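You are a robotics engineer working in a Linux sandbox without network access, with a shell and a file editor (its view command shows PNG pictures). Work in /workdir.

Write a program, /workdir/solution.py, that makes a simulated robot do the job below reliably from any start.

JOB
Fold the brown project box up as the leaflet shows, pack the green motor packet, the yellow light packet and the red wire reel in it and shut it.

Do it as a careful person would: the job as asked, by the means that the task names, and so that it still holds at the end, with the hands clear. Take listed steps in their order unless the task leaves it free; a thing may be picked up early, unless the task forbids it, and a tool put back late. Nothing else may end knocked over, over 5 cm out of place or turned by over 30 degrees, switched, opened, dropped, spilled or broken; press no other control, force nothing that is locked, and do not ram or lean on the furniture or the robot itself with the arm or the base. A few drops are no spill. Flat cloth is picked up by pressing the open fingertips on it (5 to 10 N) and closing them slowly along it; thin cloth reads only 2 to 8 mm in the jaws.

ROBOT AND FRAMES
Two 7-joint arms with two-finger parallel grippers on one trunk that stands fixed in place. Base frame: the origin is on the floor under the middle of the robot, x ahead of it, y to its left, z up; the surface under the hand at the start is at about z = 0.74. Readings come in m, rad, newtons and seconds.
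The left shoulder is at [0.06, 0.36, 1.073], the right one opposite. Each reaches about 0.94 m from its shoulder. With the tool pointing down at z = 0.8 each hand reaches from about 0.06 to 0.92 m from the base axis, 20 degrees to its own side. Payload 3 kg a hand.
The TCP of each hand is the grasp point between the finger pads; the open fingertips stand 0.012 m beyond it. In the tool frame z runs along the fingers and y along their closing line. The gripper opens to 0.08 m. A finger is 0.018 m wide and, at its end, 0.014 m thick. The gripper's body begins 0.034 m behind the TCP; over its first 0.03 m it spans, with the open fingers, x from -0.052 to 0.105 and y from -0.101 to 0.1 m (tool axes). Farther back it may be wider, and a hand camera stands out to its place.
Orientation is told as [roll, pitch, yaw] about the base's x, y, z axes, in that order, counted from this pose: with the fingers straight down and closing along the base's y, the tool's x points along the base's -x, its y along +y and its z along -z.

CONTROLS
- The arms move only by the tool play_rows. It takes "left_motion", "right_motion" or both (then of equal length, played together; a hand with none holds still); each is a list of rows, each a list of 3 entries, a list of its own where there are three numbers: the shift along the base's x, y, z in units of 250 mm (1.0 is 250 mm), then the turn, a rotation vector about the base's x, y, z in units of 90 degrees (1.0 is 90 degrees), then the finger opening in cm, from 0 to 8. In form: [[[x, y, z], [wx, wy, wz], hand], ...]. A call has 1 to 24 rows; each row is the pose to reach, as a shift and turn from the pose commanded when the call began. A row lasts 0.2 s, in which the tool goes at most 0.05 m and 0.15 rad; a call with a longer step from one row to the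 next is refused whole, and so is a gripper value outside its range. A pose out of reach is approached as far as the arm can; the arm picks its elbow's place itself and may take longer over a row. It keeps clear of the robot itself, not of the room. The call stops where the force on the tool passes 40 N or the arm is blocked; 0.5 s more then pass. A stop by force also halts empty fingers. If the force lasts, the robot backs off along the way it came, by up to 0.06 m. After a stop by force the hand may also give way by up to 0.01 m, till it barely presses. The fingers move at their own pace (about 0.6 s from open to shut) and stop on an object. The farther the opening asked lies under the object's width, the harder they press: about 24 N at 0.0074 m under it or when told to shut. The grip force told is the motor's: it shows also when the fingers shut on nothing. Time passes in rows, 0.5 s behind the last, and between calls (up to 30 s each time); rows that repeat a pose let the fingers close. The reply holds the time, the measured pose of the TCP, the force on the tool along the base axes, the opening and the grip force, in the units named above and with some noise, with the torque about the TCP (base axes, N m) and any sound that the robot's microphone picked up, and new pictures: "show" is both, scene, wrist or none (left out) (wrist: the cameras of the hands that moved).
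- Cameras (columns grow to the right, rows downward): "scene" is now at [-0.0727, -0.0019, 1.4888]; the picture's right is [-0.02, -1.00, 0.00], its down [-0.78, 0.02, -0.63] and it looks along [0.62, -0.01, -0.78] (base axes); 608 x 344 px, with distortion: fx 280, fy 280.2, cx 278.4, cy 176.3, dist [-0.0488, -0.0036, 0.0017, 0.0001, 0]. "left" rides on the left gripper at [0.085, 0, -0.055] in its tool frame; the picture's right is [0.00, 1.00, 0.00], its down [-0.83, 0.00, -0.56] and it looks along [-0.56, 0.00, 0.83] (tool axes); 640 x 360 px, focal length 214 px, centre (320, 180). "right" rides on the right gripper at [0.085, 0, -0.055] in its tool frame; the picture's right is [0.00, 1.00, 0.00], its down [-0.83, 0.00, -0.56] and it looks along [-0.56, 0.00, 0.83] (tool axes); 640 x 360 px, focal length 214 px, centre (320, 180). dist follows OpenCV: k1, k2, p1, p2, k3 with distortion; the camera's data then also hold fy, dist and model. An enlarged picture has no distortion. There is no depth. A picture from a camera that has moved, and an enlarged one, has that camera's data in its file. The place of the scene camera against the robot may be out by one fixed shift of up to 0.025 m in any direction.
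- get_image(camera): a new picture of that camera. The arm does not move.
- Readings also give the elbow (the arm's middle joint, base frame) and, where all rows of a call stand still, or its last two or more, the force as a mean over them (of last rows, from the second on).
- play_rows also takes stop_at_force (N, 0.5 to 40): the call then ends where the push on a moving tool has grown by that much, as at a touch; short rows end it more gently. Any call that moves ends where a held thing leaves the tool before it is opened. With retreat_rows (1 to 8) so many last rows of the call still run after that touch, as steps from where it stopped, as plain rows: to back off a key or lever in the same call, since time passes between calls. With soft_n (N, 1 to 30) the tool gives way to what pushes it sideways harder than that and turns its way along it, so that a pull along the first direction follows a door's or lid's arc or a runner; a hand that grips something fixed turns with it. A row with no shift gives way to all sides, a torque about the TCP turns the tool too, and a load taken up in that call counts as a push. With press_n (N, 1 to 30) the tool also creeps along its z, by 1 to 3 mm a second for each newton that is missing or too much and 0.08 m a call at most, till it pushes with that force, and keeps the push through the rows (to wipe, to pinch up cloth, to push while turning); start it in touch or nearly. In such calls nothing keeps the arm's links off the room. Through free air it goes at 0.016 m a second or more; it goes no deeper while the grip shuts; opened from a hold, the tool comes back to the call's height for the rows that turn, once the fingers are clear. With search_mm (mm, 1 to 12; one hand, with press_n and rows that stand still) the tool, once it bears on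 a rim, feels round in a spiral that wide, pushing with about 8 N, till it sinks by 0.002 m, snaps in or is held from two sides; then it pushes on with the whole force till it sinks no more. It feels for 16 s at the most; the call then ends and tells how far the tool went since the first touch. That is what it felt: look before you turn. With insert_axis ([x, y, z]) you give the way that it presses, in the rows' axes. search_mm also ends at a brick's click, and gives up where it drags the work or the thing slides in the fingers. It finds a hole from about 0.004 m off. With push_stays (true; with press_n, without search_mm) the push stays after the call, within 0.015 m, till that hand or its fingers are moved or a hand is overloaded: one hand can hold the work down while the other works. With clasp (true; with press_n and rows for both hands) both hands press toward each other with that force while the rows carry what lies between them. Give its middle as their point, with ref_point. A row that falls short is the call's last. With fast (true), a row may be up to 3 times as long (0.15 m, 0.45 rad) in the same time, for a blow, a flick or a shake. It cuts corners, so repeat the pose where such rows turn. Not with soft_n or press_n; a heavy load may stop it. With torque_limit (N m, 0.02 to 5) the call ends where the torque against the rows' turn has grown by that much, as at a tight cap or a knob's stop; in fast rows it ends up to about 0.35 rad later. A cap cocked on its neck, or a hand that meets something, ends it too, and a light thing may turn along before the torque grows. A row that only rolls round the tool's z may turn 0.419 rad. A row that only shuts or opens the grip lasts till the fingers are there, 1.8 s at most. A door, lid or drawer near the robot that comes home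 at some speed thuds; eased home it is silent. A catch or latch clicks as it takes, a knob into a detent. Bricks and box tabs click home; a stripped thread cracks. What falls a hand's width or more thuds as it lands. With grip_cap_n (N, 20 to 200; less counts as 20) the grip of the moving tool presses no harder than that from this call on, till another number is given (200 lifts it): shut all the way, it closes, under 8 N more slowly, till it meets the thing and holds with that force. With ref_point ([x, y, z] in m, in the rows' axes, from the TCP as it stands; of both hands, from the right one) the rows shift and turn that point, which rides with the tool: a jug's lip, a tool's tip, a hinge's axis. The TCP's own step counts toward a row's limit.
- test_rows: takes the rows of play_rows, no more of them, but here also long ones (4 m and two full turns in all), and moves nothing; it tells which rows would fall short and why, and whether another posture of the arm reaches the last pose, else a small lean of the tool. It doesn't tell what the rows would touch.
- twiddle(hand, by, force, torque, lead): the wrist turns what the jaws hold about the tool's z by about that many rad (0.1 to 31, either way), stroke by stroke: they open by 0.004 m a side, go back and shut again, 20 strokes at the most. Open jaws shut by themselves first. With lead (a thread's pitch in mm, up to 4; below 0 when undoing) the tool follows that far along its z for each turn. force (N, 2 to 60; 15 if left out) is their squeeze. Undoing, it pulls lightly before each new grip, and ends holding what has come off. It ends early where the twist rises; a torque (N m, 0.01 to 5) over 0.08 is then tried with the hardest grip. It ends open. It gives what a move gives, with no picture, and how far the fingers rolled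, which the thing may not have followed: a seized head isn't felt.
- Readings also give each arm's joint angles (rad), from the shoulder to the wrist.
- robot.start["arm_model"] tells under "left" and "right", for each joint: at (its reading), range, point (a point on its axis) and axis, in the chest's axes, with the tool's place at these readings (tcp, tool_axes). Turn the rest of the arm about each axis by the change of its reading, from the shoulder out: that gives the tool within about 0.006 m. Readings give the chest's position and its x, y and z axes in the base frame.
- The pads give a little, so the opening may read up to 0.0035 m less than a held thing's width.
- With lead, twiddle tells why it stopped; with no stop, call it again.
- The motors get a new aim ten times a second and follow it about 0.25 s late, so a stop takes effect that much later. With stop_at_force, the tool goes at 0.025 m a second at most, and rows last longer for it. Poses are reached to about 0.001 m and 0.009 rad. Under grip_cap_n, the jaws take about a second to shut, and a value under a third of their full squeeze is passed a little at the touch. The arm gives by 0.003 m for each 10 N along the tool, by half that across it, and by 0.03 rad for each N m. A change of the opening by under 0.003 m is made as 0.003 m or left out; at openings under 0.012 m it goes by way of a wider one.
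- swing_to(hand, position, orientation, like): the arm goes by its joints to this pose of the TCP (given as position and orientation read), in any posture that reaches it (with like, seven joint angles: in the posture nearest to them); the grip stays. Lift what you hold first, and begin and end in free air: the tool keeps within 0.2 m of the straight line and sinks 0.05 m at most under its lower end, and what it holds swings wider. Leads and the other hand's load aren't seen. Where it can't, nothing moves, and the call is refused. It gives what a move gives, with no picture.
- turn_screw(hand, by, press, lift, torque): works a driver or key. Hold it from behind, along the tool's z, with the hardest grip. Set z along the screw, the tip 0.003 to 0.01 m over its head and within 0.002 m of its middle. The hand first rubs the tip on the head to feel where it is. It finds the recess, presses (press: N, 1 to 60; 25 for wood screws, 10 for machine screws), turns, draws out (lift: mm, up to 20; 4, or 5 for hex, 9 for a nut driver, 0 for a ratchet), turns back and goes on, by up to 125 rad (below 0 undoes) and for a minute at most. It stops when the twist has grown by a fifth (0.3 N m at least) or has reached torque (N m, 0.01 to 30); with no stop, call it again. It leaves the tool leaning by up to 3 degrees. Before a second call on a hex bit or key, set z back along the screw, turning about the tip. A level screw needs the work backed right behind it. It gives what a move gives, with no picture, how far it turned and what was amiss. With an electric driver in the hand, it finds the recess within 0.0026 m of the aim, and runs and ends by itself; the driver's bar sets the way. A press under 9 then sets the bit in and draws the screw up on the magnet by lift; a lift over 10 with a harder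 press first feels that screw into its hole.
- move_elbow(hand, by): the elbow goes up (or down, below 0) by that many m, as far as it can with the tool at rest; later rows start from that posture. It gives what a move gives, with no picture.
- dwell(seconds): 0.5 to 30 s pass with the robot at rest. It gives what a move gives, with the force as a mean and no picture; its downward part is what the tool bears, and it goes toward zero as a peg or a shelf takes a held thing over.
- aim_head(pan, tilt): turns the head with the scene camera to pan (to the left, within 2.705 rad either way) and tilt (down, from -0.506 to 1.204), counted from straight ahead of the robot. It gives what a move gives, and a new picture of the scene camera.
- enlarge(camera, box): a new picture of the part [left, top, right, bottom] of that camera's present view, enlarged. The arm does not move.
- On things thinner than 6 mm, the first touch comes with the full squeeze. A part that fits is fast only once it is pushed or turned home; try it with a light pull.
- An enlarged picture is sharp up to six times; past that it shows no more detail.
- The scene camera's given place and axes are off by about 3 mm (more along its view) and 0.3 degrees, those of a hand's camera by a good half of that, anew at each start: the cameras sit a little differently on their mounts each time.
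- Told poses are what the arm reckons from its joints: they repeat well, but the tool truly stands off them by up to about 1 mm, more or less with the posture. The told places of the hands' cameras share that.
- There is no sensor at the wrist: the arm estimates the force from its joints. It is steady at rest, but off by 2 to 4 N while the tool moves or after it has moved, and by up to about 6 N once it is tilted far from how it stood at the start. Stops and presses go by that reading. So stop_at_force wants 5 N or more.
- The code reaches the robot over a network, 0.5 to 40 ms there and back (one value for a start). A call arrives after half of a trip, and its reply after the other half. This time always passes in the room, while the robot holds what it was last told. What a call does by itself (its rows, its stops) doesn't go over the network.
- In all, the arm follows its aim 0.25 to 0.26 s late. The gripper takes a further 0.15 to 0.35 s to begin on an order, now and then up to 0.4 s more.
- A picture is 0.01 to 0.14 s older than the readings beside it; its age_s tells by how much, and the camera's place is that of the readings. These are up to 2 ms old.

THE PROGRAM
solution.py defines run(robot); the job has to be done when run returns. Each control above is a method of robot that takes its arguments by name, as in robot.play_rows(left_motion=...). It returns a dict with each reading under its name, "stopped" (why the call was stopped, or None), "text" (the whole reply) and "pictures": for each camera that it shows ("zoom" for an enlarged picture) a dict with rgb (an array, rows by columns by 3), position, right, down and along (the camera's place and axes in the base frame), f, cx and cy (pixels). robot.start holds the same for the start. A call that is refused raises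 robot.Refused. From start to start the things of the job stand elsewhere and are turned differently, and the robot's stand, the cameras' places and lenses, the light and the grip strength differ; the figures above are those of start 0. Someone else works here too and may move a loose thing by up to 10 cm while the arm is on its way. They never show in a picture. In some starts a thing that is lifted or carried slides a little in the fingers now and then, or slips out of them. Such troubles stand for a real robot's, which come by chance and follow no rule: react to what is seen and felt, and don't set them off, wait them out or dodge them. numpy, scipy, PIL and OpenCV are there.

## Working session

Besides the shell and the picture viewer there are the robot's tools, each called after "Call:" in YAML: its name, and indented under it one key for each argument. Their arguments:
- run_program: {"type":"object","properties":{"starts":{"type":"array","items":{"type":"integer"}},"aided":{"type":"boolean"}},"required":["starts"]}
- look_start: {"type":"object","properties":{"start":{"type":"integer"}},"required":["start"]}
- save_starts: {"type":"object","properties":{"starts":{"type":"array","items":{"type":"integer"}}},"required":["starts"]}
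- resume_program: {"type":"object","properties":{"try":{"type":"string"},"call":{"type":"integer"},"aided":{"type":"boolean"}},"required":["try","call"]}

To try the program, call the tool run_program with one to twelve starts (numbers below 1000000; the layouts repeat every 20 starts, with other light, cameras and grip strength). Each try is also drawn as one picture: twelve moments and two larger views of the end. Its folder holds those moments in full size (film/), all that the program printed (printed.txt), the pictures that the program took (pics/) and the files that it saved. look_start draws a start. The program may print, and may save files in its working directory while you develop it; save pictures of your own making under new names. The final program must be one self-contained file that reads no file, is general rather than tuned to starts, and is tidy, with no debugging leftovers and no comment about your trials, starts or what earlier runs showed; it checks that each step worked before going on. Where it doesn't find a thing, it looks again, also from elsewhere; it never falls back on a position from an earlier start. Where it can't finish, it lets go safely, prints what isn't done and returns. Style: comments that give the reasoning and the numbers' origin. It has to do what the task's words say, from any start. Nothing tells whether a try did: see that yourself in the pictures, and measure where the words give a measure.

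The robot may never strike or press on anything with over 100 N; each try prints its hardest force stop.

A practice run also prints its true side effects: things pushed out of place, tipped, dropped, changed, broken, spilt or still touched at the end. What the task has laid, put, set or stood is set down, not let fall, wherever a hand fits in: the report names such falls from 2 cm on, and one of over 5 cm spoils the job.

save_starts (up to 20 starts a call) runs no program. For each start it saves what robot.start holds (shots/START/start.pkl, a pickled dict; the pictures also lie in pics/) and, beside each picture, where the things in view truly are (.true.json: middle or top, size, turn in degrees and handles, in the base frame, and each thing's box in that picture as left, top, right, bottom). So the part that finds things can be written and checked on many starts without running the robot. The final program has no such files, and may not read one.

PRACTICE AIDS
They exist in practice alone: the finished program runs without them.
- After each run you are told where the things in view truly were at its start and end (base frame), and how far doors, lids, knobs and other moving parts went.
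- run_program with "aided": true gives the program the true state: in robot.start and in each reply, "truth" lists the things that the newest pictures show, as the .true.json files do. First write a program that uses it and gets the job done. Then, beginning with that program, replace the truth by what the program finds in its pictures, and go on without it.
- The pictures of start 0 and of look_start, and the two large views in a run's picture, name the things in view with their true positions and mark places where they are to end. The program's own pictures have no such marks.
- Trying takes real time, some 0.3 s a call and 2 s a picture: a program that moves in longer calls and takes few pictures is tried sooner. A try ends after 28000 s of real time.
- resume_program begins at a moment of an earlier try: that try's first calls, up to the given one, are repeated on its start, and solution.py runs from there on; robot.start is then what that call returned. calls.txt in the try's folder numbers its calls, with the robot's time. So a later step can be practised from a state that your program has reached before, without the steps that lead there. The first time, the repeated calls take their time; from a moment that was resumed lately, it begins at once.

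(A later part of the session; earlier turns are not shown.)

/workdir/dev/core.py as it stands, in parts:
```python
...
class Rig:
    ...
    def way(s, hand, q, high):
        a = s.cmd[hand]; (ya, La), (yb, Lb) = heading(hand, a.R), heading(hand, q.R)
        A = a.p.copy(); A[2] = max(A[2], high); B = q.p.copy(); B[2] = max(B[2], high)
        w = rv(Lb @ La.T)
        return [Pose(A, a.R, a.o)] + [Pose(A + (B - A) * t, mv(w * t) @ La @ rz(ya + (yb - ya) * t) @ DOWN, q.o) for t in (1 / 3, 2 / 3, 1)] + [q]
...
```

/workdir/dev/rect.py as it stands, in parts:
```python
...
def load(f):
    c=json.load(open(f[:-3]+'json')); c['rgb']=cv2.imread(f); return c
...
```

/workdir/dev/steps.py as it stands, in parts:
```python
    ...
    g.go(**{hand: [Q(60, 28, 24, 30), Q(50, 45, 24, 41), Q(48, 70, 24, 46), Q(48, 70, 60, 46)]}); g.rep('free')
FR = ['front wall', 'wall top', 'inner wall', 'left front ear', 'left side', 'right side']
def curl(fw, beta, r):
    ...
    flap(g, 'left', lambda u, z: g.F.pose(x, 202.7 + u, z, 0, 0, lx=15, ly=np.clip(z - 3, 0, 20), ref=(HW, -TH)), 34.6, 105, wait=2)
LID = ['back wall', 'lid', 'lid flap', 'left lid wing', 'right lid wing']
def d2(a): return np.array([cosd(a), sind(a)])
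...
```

View /workdir/pics/m.png

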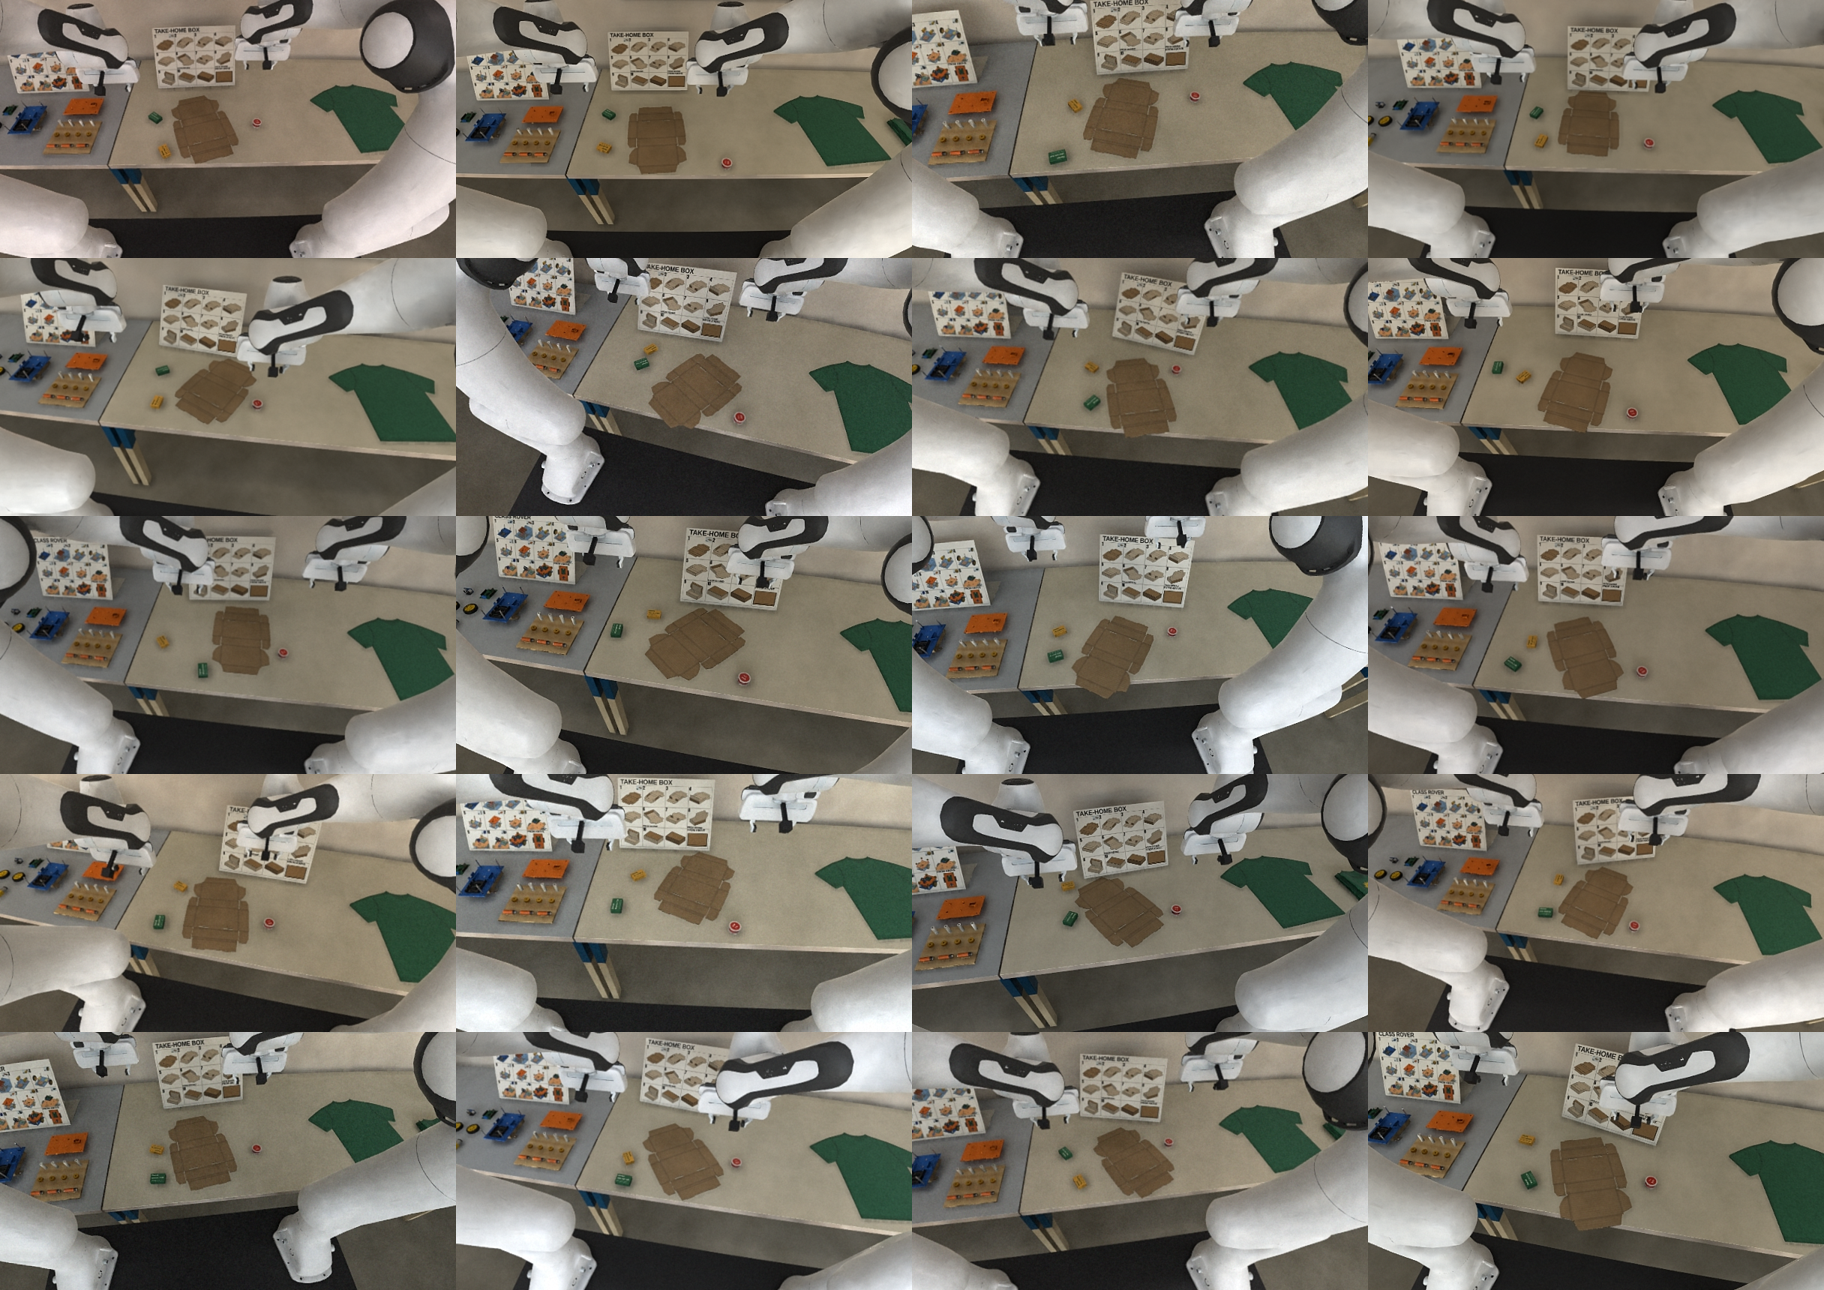

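```bash
cd /workdir; for r in 025 037 040 043 047 048 051 053 059; do echo $r $(ls runs/${r}_start0/*.png | xargs -n1 basename); done; cat dev/mont.py; python3 - <<'E'
from PIL import Image
import glob
fs=['025_start0/a0','025_start0/a1','025_start0/a2','040_start0/a1','047_start0/b2','048_start0/a1','053_start0/a1','059_start0/a2','059_start0/a4']
import os
W=Image.new('RGB',(3*608,3*346))
for i,f in enumerate(fs):
    p='runs/%s.png'%f
    if not os.path.exists(p):
        c=[x for x in sorted(glob.glob('runs/'+f.split('/')[0]+'/*.png')) if 'film' not in x]
        if not c: continue
        p=c[-1]
    W.paste(Image.open(p),((i%3)*608,(i//3)*346))
W.save('pics/m.png')
E
```

```text
025 a0.png a1.png a2.png film.png
037 film.png
040 b1.png film.png zq.png
043 film.png w0.png w1.png w2.png w3.png w4.png w5.png w6.png w7.png w8.png
047 film.png
048 a1.png film.png zq.png
051 a1.png a2.png film.png zq.png
053 film.png zq.png
059 a2.png a4.png film.png
import sys, glob, os
from PIL import Image, ImageDraw
# usage: mont.py run_number cols [scale] names...   (names may be globs; default: all pngs saved by program)
run=sorted(glob.glob(f'/workdir/runs/{int(sys.argv[1]):03d}_*'))[-1]
cols=int(sys.argv[2]); sc=float(sys.argv[3])
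fs=[]
for n in sys.argv[4:] or ['*']:
    fs+=[f for f in sorted(glob.glob(f'{run}/{n}.png')) if not f.endswith('film.png')]
ims=[Image.open(f).convert('RGB') for f in fs]
W,H=int(ims[0].size[0]*sc),int(ims[0].size[1]*sc)
rows=(len(ims)+cols-1)//cols
o=Image.new('RGB',(cols*W,rows*H))
for i,(m,f) in enumerate(zip(ims,fs)):
    m=m.resize((W,H),Image.LANCZOS).point(lambda v:int(255*(v/255)**0.8)); ImageDraw.Draw(m).text((4,4),os.path.basename(f)[:-4],fill=(255,255,0))
    o.paste(m,((i%cols)*W,(i//cols)*H))
o.save('/workdir/pics/m.png'); print(run,len(ims),o.size)
```

View /workdir/pics/m.png

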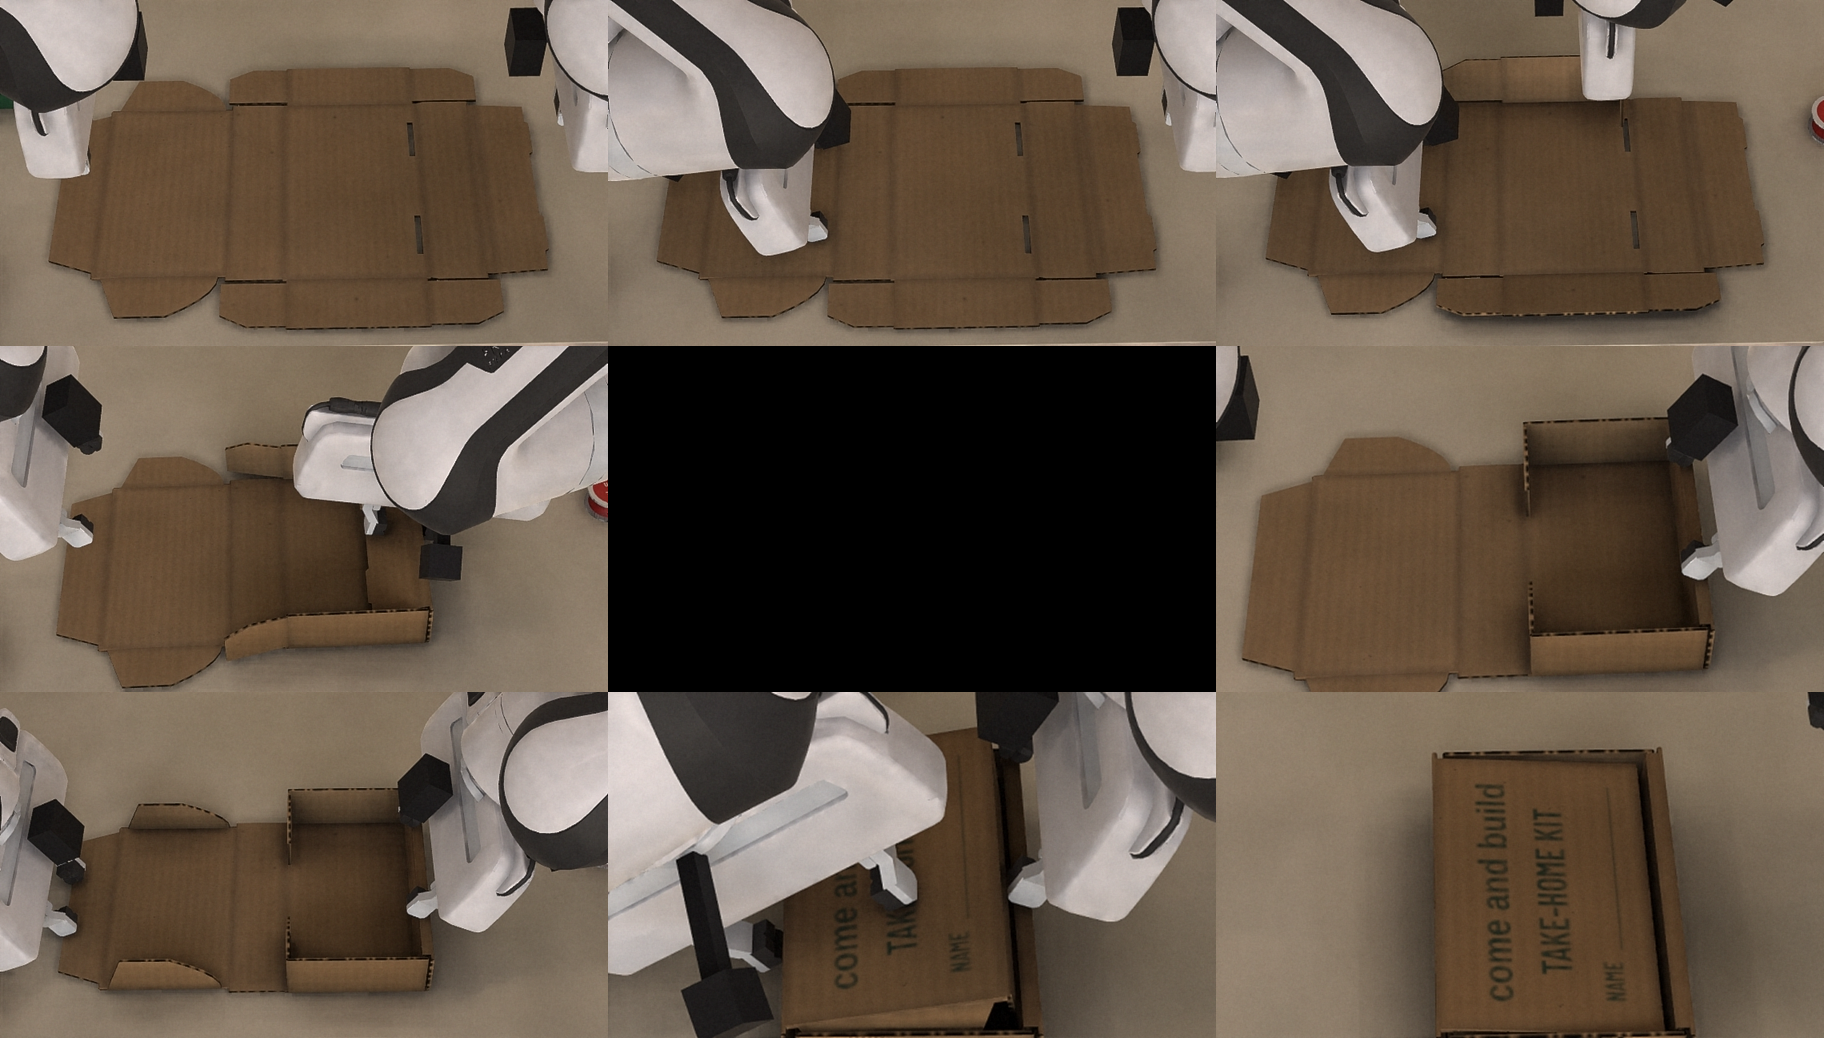

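```bash
cd /workdir; ls runs/025_start0/pics runs/043_start0/pics runs/053_start0/pics runs/048_start0/pics; cat runs/025_start0/pics/*zoom.json | head -c 1500; echo; cat runs/025_start0/pics/000_scene.json; echo; cat runs/025_start0/pics/000_left.json; echo; grep -n enlarge runs/025_start0/calls.txt | head -3; cat dev/rect.py; python3 - <<'E'
from PIL import Image
import numpy as np
np.set_printoptions(linewidth=220)
a=np.array(Image.open('runs/025_start0/a0.png')).astype(float)
for nm,s in(('far',a[62:76,330:380].mean(1)),('near',a[320:338,300:400].mean(1)),('left',np.array([a[np.arange(200,250),(x-(np.arange(200,250)-200)*0.15).astype(int)].mean(0) for x in range(52,66)]))):
    print(nm); print(s.T.round().astype(int)); print(((s[:,0]-s[:,2])/(s[:,0]+s[:,2])).round(2))
print(a[30:50,300:330].std((0,1)))
E
```

```text
runs/025_start0/pics:
000_left.json
000_left.png
000_right.json
000_right.png
000_scene.json
000_scene.png
025_zoom.json
025_zoom.png
030_zoom.json
030_zoom.png
049_zoom.json
049_zoom.png

runs/043_start0/pics:
026_zoom.json
026_zoom.png
029_right.json
029_right.png
031_right.json
031_right.png
033_right.json
033_right.png
036_right.json
036_right.png
038_right.json
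038_right.png
040_right.json
040_right.png
043_right.json
043_right.png
045_right.json
045_right.png
047_right.json
047_right.png

runs/048_start0/pics:
142_scene.json
142_scene.png
143_zoom.json
143_zoom.png
156_zoom.json
156_zoom.png

runs/053_start0/pics:
146_zoom.json
146_zoom.png
188_scene.json
188_scene.png
189_zoom.json
189_zoom.png
{"position": [-0.0726, -0.0018, 1.4888], "right": [-0.0211, -0.9998, 0.0], "down": [-0.7804, 0.0165, -0.625], "along": [0.6249, -0.0132, -0.7806], "f": 1160.2, "cx": 335.0, "cy": 172.1, "age_s": 0.028}{"position": [-0.0734, -0.0019, 1.4888], "right": [-0.021, -0.9998, 0.0], "down": [-0.7801, 0.0164, -0.6255], "along": [0.6253, -0.0131, -0.7802], "f": 1160.2, "cx": 335.0, "cy": 172.1, "age_s": 0.029}{"position": [-0.0731, -0.0021, 1.4888], "right": [-0.021, -0.9998, -0.0001], "down": [-0.7802, 0.0165, -0.6253], "along": [0.6252, -0.0131, -0.7804], "f": 1160.2, "cx": 335.0, "cy": 172.1, "age_s": 0.018}
{"position": [-0.0727, -0.0019, 1.4888], "right": [-0.0207, -0.9998, 0.0], "down": [-0.7804, 0.0161, -0.6251], "along": [0.6249, -0.0129, -0.7806], "f": 280.0, "cx": 278.4, "cy": 176.3, "fy": 280.2, "dist": [-0.0488, -0.0036, 0.0017, 0.0001, 0], "model": "radial", "age_s": 0.049}
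{"position": [0.4591, 0.3236, 1.0506], "right": [-0.001, 1.0, 0.0001], "down": [0.8261, 0.0008, 0.5635], "along": [0.5635, 0.0007, -0.8261], "f": 213.7, "cx": 320.0, "cy": 180.0, "age_s": 0.041}
19:19 44.5 s enlarge
23:23 50.2 s enlarge
37:37 85.7 s enlarge
import json, glob, numpy as np, cv2
def load(f):
    c=json.load(open(f[:-3]+'json')); c['rgb']=cv2.imread(f); return c
def rect(c,org,yaw,x0,x1,y0,y1,z,sc):
    X,Y=np.meshgrid(np.arange(x0,x1,1/sc),np.arange(y1,y0,-1/sc)); a=np.radians(yaw)
    P=np.stack([org[0]+X*np.cos(a)-Y*np.sin(a),org[1]+X*np.sin(a)+Y*np.cos(a),X*0+z],-1)/1000-c['position']
    d=P@c['along']; u=c['cx']+c['f']*(P@c['right'])/d; v=c['cy']+c['f']*(P@c['down'])/d
    im=cv2.remap(c['rgb'],(u-.5).astype('f4'),(v-.5).astype('f4'),cv2.INTER_CUBIC)
    im=np.clip(im*1.5,0,255).astype('u1')
    for x in range(int(np.ceil(x0/10))*10,x1,10):
        cv2.putText(im,str(x),(int((x-x0)*sc)-8,10),0,.3,(0,255,255))
        for y in range(int(np.ceil(y0/10))*10,y1,10):
            cv2.circle(im,(int((x-x0)*sc),int((y1-y)*sc)),1,(255,255,0),-1); cv2.putText(im,str(y),(0,int((y1-y)*sc)+3),0,.3,(0,255,255))
    return im
far
[[124 120 117 114 111 105  97  99 100 100  99 100 100 100]
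 [110 106 103 100  96  88  76  76  75  75  74  76  75  75]
 [ 92  88  85  82  79  69  55  53  53  52  52  52  52  52]]
[0.15 0.16 0.16 0.16 0.17 0.21 0.28 0.3  0.31 0.31 0.31 0.31 0.32 0.32]
near
[[ 99  99  99 100 100 101  97  66  55  85  97 102 107 114 122 128 134 135]
 [ 75  75  75  76  76  78  76  50  43  75  87  90  95 101 108 114 119 121]
 [ 52  52  52  53  53  55  56  34  30  64  76  78  81  87  92  98 102 103]]
[0.31 0.31 0.31 0.31 0.3  0.29 0.26 0.32 0.29 0.14 0.13 0.13 0.14 0.14 0.14 0.14 0.14 0.14]
left
[[134 130 125 120 119 117 103 102 104 104 103 102 101 101]
 [118 114 109 105 103 100  83  78  79  79  77  77  76  77]
 [ 99  96  92  88  86  81  62  55  56  55  54  53  53  53]]
[0.15 0.15 0.15 0.15 0.16 0.18 0.25 0.3  0.3  0.31 0.31 0.31 0.31 0.31]
[4.04693265 3.53368552 3.2765005 ]
```

```bash
cd /workdir; python3 - <<'E'
from PIL import Image
import pickle
W=Image.new('RGB',(3*640,3*360))
for i in range(2,7): W.paste(Image.open('runs/002_start0/pics/00%d_zoom.png'%i),(((i-2)%3)*640,((i-2)//3)*360))
for i,(n,h) in enumerate(((0,'left'),(9,'left'),(9,'right'),(16,'left'))):
    s=pickle.load(open(f'shots/{n}/start.pkl','rb')); W.paste(Image.fromarray(s['pictures'][h]['rgb']),(((i+5)%3)*640,((i+5)//3)*360))
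W.save('pics/m.png')
E
```

```text
(no output)
```

View /workdir/pics/m.png

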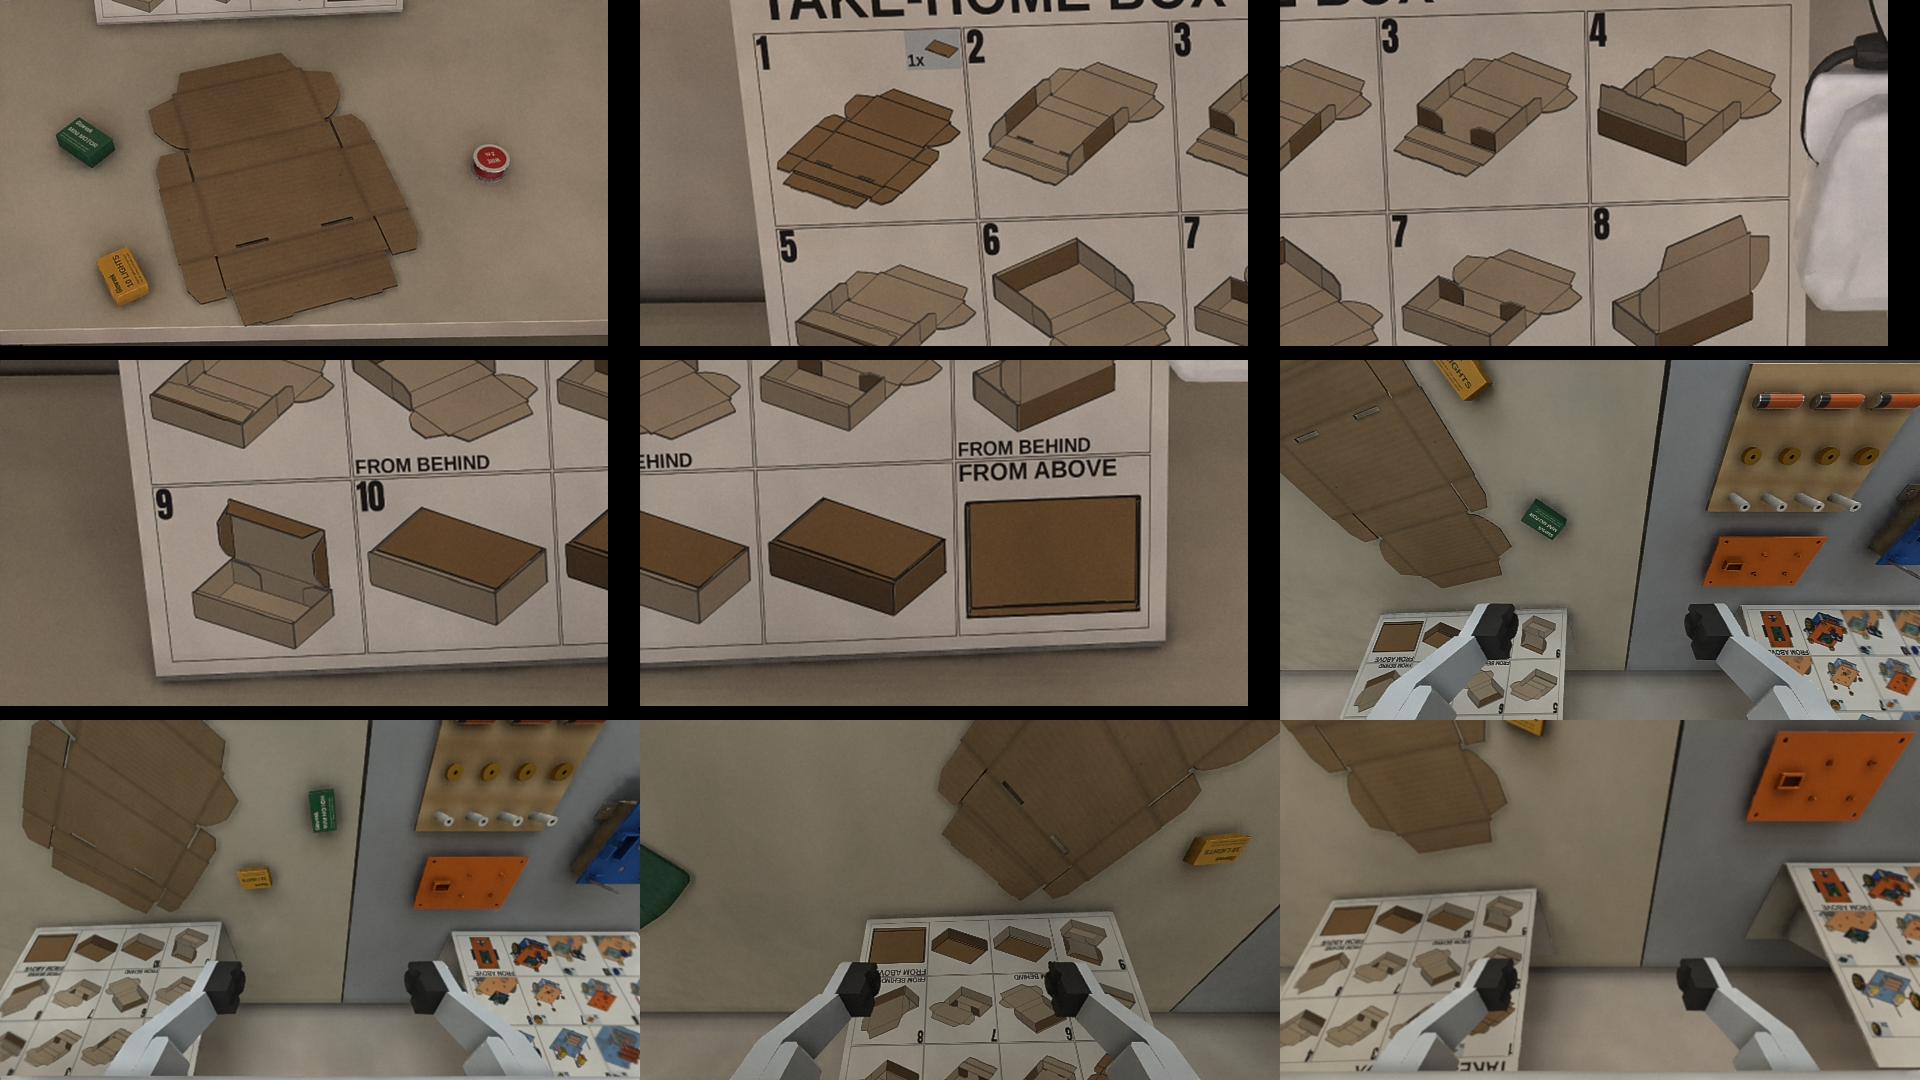

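```bash
mkdir -p /workdir/src; cd /workdir/src; cat > a_base.py <<'E'
"""Folds the project box, packs the two packets and the reel in it and shuts it.

Lengths are in mm and angles in degrees. The box frame has its origin on the table under the
middle of the box's floor, X along the front wall, Y toward the lid and Z up. The blank is first
turned so that its lid lies to the robot's left: then one hand can hold it down while the other
folds. Card springs back to about 0.6 of the angle that it was held at, so every flap that has
to stand by itself is bent well past its place and held there for a while.
"""
from collections import namedtuple

import cv2
import numpy as np
from scipy import ndimage
from scipy.spatial.transform import Rotation

TABLE = 740.0       # the table's height as given; the fingers feel for it where a mm matters


class GiveUp(Exception):
    """The job cannot be carried on."""


# ---------------------------------------------------------------- geometry

def sind(a):
    return np.sin(np.radians(a))


def cosd(a):
    return np.cos(np.radians(a))


def unit(a):
    return np.array([cosd(a), sind(a)])


def wrap(a, middle=0.0):
    return (a - middle + 180) % 360 - 180 + middle


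def matrix(rotvec):
    return Rotation.from_rotvec(rotvec).as_matrix()


def rotvec(R):
    return Rotation.from_matrix(R).as_rotvec()


def about(axis, a):
    return matrix(np.radians(a) * np.eye(3)['xyz'.index(axis)])


DOWN = np.diag([-1.0, 1.0, -1.0])   # the tool's axes at orientation zero
Pose = namedtuple('Pose', 'p R o')  # point between the fingertips, tool axes, opening


def moved(q, x=0.0, y=0.0, z=0.0):
    return q._replace(p=q.p + [x, y, z])


class Frame:
    """An upright frame on the table."""

    def __init__(self, x, y, yaw):
        self.c = np.array([x, y, TABLE])
        self.yaw = wrap(yaw)
        self.R = about('z', yaw)

    def point(self, x, y, z=0.0):
        return self.c + self.R @ [x, y, z]

    def place(self, points):
        return self.c + points @ self.R.T

    def local(self, points):
        return (points - self.c) @ self.R

    def pose(self, x, y, z, heading, o=0.0, lx=0.0, ly=0.0, ref=(0.0, 0.0)):
        """A hand pointing down, turned to `heading`, its wrist leaning by lx toward X and by ly
        toward Y. The fingertip point that lies `ref` (along X, Y) off their middle is at x, y, z."""
        lean = self.R @ about('x', -ly) @ about('y', lx)
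        return Pose(self.point(x, y, z) - lean @ [*ref, 0.0], lean @ about('z', heading) @ DOWN, o)


E
cat > /workdir/dev/v0.py <<'E'
import pickle, glob, json, numpy as np, cv2
from PIL import Image
def start(n):
    s=pickle.load(open(f'/workdir/shots/{n}/start.pkl','rb')); T={}
    for f in glob.glob(f'/workdir/shots/{n}/pics/*.true.json'):
        for t in json.load(open(f))['things']: T[t['name']]=t
    return s,T
def loadpic(f):
    c=json.load(open(f[:-3]+'json')); c['rgb']=np.array(Image.open(f).convert('RGB')); return c
def sheet(ims,cols,name='/workdir/pics/m.png'):
    h=max(i.shape[0] for i in ims); w=max(i.shape[1] for i in ims); rows=(len(ims)+cols-1)//cols
    o=np.zeros((rows*h,cols*w,3),'u1')
    for k,i in enumerate(ims):
        if i.ndim==2: i=np.dstack([i]*3)
        o[(k//cols)*h:(k//cols)*h+i.shape[0],(k%cols)*w:(k%cols)*w+i.shape[1]]=np.clip(i,0,255)
    Image.fromarray(o).save(name)
E
cat > b_view.py <<'E'
# ---------------------------------------------------------------- pictures

class View:
    """A picture with its camera. `fix` corrects the camera's mount: a shift and a turn (rad) in
    its own axes."""

    def __init__(self, picture, fix):
        self.picture, self.fix = picture, fix
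        self.rgb = picture['rgb'].astype(np.float32)
        self.axes = np.array([picture['right'], picture['down'], picture['along']])
        self.place = 1000 * np.array(picture['position'])
        # Ratios of the channels don't change with shade, and a colour cast only shifts their logs.
        red, green, blue = np.log(cv2.GaussianBlur(self.rgb, (0, 0), 0.8) + 4).transpose(2, 0, 1)
        self.hue = np.dstack([red - green, green - blue])
        self.brown = red - blue
        self.light = np.log(self.rgb.mean(2) + 4)

    def eye(self):
        return self.place + self.fix[:3] @ self.axes

    def project(self, points, fix=None):
        fix = self.fix if fix is None else fix
        d = ((points - self.place) @ self.axes.T - fix[:3]) @ matrix(fix[3:])
        xy = d[..., :2] / np.maximum(d[..., 2:], 1.0)
        k1, k2, p1, p2, _ = self.picture.get('dist', np.zeros(5))
        x, y = np.moveaxis(np.clip(xy, -2, 2), -1, 0)
        r2 = x * x + y * y
        xy = xy * (1 + k1 * r2 + k2 * r2 * r2)[..., None] + np.stack(
            [2 * p1 * x * y + p2 * (r2 + 2 * x * x), p1 * (r2 + 2 * y * y) + 2 * p2 * x * y], -1)
        return self.picture['f'] * xy + [self.picture['cx'] - 0.5, self.picture['cy'] - 0.5]

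    def scale(self, point):
        """Pixels per mm at that point."""
        return self.picture['f'] / max((point - self.place) @ self.axes[2], 30.0)

    @staticmethod
    def sample(image, uv):
        """The image at these pixels, nan outside it."""
        if image.ndim == 3:
            return np.stack([View.sample(layer, uv) for layer in image.transpose(2, 0, 1)], -1)
        return ndimage.map_coordinates(image, [uv[..., 1], uv[..., 0]], order=1, cval=np.nan)


E
cat > /workdir/dev/v1.py <<'E'
exec(open('/workdir/dev/v0.py').read())
for f in('a_base','b_view'): exec(open(f'/workdir/src/{f}.py').read())
ims=[]
for n in (0,2,5,10,14,16):
    s,T=start(n); v=View(s['pictures']['scene'],np.zeros(6))
    X,Y=np.meshgrid(np.arange(1050,150,-4.),np.arange(650,-650,-4.),indexing='ij'); uv=v.project(np.stack([X,Y,X*0+740],-1))
    rgb=np.nan_to_num(v.sample(v.rgb,uv)); h=np.nan_to_num(v.sample(v.hue,uv))
    z=h[(abs(X-550)<200)&(abs(Y)<350)]; m=np.median(z,0)
    for k in range(5): m=z[np.linalg.norm(z-m,axis=1)<.06].mean(0)
    d=h-m; ims+=[rgb*1.4,np.dstack([128+d[...,0]*800,128+d[...,1]*800,128+0*X])]
    print(n,m)
sheet(ims,4)
E
python3 /workdir/dev/v1.py
```

```text
0 [0.12249358 0.16279432]
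2 [0.07572534 0.17912658]
5 [0.06427705 0.13802753]
10 [0.03762915 0.13894908]
14 [0.04288141 0.128168  ]
16 [0.04796743 0.1613092 ]
```

View /workdir/pics/m.png

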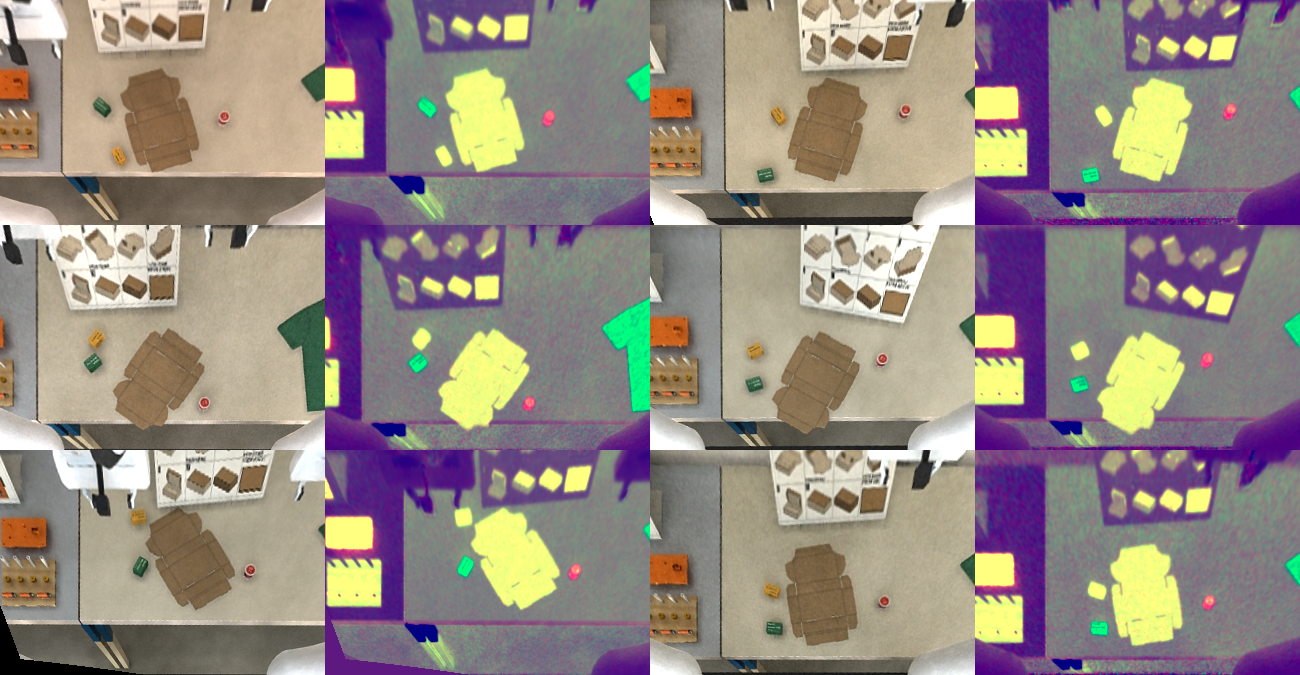

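```bash
cd /workdir/src; cat > c_model.py <<'E'
# ---------------------------------------------------------------- the blank

def whole(*half):
    """An outline from its right half."""
    return np.array([*half, *[(-x, y) for x, y in half[::-1]]], float)


def panels():
    """name: (parent, a point of the crease, the crease's direction, convex outline) of the flat
    blank, measured in rectified close-ups. The card is 3 thick and bends about its middle."""
    found = {'floor': (None, (0, 0), (1, 0), whole((89, -56.6), (89, 56.6))),
             'front wall': ('floor', (0, -56.6), (-1, 0), whole((91, -99.6), (91, -56.6))),
             'wall top': ('front wall', (0, -99.6), (-1, 0), whole((87, -106.5), (87, -99.6))),
             'inner wall': ('wall top', (0, -106.5), (-1, 0), whole((84.5, -145.5), (87, -106.5))),
             'back wall': ('floor', (0, 56.6), (1, 0), whole((89, 56.6), (89, 99.6))),
             'lid': ('back wall', (0, 99.6), (1, 0), whole((84.7, 99.6), (84.7, 202.7))),
             'flap': ('lid', (0, 202.7), (1, 0), whole((79, 202.7), (67, 237.3)))}
    for s, end in ((-1, 'near '), (1, 'far ')):
        for name, parent, point, axis, outline in (
                ('side', 'floor', (89, 0), (0, -s), ((89, -53), (131.5, -53), (131.5, 53), (89, 53))),
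                ('front ear', end + 'side', (0, -53), (-1, 0),
                 ((93, -53), (93, -107.6), (121, -107.6), (130, -87), (130, -53))),
                ('back ear', end + 'side', (0, 53), (1, 0),
                 ((93, 53), (130, 53), (130, 85), (120, 102.5), (93, 102.5))),
                ('wing', 'lid', (84.7, 0), (0, -s),
                 ((84.7, 105), (98, 112), (110, 129), (120, 148), (120, 183), (84.7, 196)))):
            found[end + name] = (parent, (s * point[0], point[1]), axis, np.array(outline, float) * [s, 1])
    return found


PANELS = panels()


def folded(angles):
    """name: (R, t) that takes a panel from the flat blank to its place at these crease angles."""
    placed = {None: (np.eye(3), np.zeros(3))}
    for name, (parent, point, axis, _) in PANELS.items():
        R, t = placed[parent]
        turn = matrix(np.radians(angles.get(name, 0.0)) * np.array([*axis, 0.0]))
        point = np.array([*point, 1.5])
        placed[name] = (R @ turn, R @ (point - turn @ point) + t)
    return placed


def slab(outline, height):
    return np.array([[x, y, z] for z in (0.0, height) for x, y in outline])


def rim(view, solids):
    """Points along the joint silhouette of convex solids, given by their corners.

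    Each is (solid, corner, next corner, share of the way between them) and comes with its
    outward normal in the picture."""
    cover = np.zeros(view.light.shape, np.uint8)
    points, normals, pixels = [], [], []
    for k, corners in enumerate(solids):
        uv = view.project(corners)
        if np.abs(uv).max() > 5000:
            continue
        hull = cv2.convexHull(uv.astype(np.float32), returnPoints=False).ravel()
        cv2.fillConvexPoly(cover, np.round(16 * uv[hull]).astype(np.int32), 1, shift=4)
        for i, j in zip(hull, np.roll(hull, -1)):
            along = uv[j] - uv[i]
            count = int(np.linalg.norm(along) / 5)
            for share in (np.arange(count) + 0.5) / max(count, 1):
                points.append((k, i, j, share))
                normals.append(np.array([along[1], -along[0]]) / np.linalg.norm(along))
                pixels.append(uv[i] + share * along)
    points, normals, pixels = np.reshape(points, (-1, 4)), np.reshape(normals, (-1, 2)), np.reshape(pixels, (-1, 2))
    cover = cover.astype(np.float32)
    free = np.all([view.sample(cover, pixels + d * normals) < 0.1 for d in (2.5, 5, 8)], 0)
    return points[free], normals[free]


def on_rim(points, solids):
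    first = np.cumsum([0] + [len(s) for s in solids])[points[:, 0].astype(int)]
    corners, share = np.vstack(solids), points[:, 3:]
    return corners[first + points[:, 1].astype(int)] * (1 - share) + corners[first + points[:, 2].astype(int)] * share


def edge_offsets(image, uv, normals, reach, contrast):
    """How far along each normal `image` falls most steeply; nan where it falls by less than
    `contrast`, as where a hand is in the way."""
    steps = np.arange(-reach - 3, reach + 3.01, 0.5)
    across = normals[:, ::-1] * [1, -1]
    profile = np.mean([View.sample(image, (uv + t * across)[:, None] + steps[:, None] * normals[:, None])
                       for t in (-2, 0, 2)], 0)
    seen = ~np.isnan(profile).any(1)
    profile = np.nan_to_num(profile)
    slope = -ndimage.gaussian_filter1d(profile, 2, axis=1, order=1, mode='nearest')
    rows, at = np.arange(len(uv)), slope[:, 6:-6].argmax(1) + 6
    before, peak, after = (slope[rows, at + d] for d in (-1, 0, 1))
    fine = np.clip((after - before) / (2 * np.maximum(2 * peak - before - after, 1e-9)), -1, 1)
    seen &= (profile[rows, at - 6] - profile[rows, at + 6] > contrast) & (peak >= np.maximum(before, after))
    return np.where(seen, steps[at] + 0.5 * fine, np.nan)


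def align(views, shape, start, spread, reaches, contrast=0.17):
    """Moves a model onto the edges in pictures (robust Gauss-Newton).

    views: (view, image that is high on the thing, its camera's fix as a function of the unknowns).
    shape: the model's solids as a function of the unknowns, which are held to `start` by `spread`.
    reaches: how far edges are sought in each round, in mm.
    Returns the unknowns and, for every rim point, whether an edge lies within 1.5 mm of it."""
    start, spread = np.array(start, float), np.array(spread, float)
    x = start.copy()
    for reach in reaches:
        nudged = [x + 0.01 * d for d in np.diag(spread)]
        solids, others = shape(x), [shape(y) for y in nudged]
        rows, misses = [], []
        for view, image, fix in views:
            view.fix = fix(x)
            points, normals = rim(view, solids)
            if not len(points):
                continue
            places = on_rim(points, solids)
            uv, scale = view.project(places), view.scale(places.mean(0))
            misses.append(edge_offsets(image, uv, normals, max(2.5, round(reach * scale)), contrast) / scale)
            rows.append(np.transpose([((view.project(on_rim(points, s), fix(y)) - uv) * normals).sum(1)
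                                      for s, y in zip(others, nudged)]) / (0.01 * scale))
        if not rows:
            return x, np.zeros(1, bool)
        miss = np.concatenate(misses)
        seen = ~np.isnan(miss)
        J, step = np.vstack(rows)[seen], np.zeros(len(x))
        for soft in (reach, reach / 2, reach / 4, reach / 4):
            weight = 1 / (1 + ((miss[seen] - J @ step) / max(soft, 0.8)) ** 2) ** 2
            step = np.linalg.solve(J.T @ (weight[:, None] * J) + np.eye(len(x)),
                                   J.T @ (weight * miss[seen]) - (x - start) / spread)
        x = x + step * spread
    seen[seen] = np.abs(miss[seen] - J @ step) < 1.5
    return x, seen


def box_solids(frame, angles):
    placed = folded(angles)
    return [frame.place(slab(panel[3], 3.0) @ placed[name][0].T + placed[name][1]) for name, panel in PANELS.items()]


E
cat > /workdir/dev/v2.py <<'E'
exec(open('/workdir/dev/v0.py').read())
import time
for f in('a_base','b_view','c_model'): exec(open(f'/workdir/src/{f}.py').read())
np.set_printoptions(precision=2,suppress=True,linewidth=200)
v=View(loadpic('/workdir/runs/025_start0/pics/025_zoom.png'),np.zeros(6))
t=time.time()
x,ok=align([(v,v.brown,lambda x:np.r_[x[3]*v.axes[:,2],0,0,0])],lambda x:box_solids(Frame(*x[:3]),{}),[529,-45,0,0],[30,30,10,20],[25,15,8,4,3]); print(x,ok.mean(),len(ok),time.time()-t)
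F=Frame(*x[:3]); sc=3.6
Y,X=np.meshgrid(np.arange(250,-160,-1/sc),np.arange(145,-145,-1/sc))
im=np.nan_to_num(v.sample(v.rgb,v.project(F.place(np.stack([X,Y,X*0+3],-1)))))*1.6
im=np.clip(im,0,255).astype('u1').copy()
for n,p in PANELS.items():
    cv2.polylines(im,[np.round(np.c_[(250-p[3][:,1])*sc,(145-p[3][:,0])*sc]).astype('i4')],True,(0,255,255),1)
sheet([im],1)
E
grep -n "slid\|held" /workdir/runs/025_start0/printed.txt | head -3; python3 /workdir/dev/v2.py
```

```text
3:slid #19 box 0,0,2 y0 t0  | l 0,201,90 o80 F -2,0,-2 | r 0,-159,91 o0 F 0,1,0
4:held #23 box 0,0,2 y0 t0  | l 0,112,6 o80 F -8,4,23 | r 0,-159,91 o0 F -1,2,0
[504.17 -29.58   0.08  -6.96] 0.8492647058823529 272 0.06576848030090332
```

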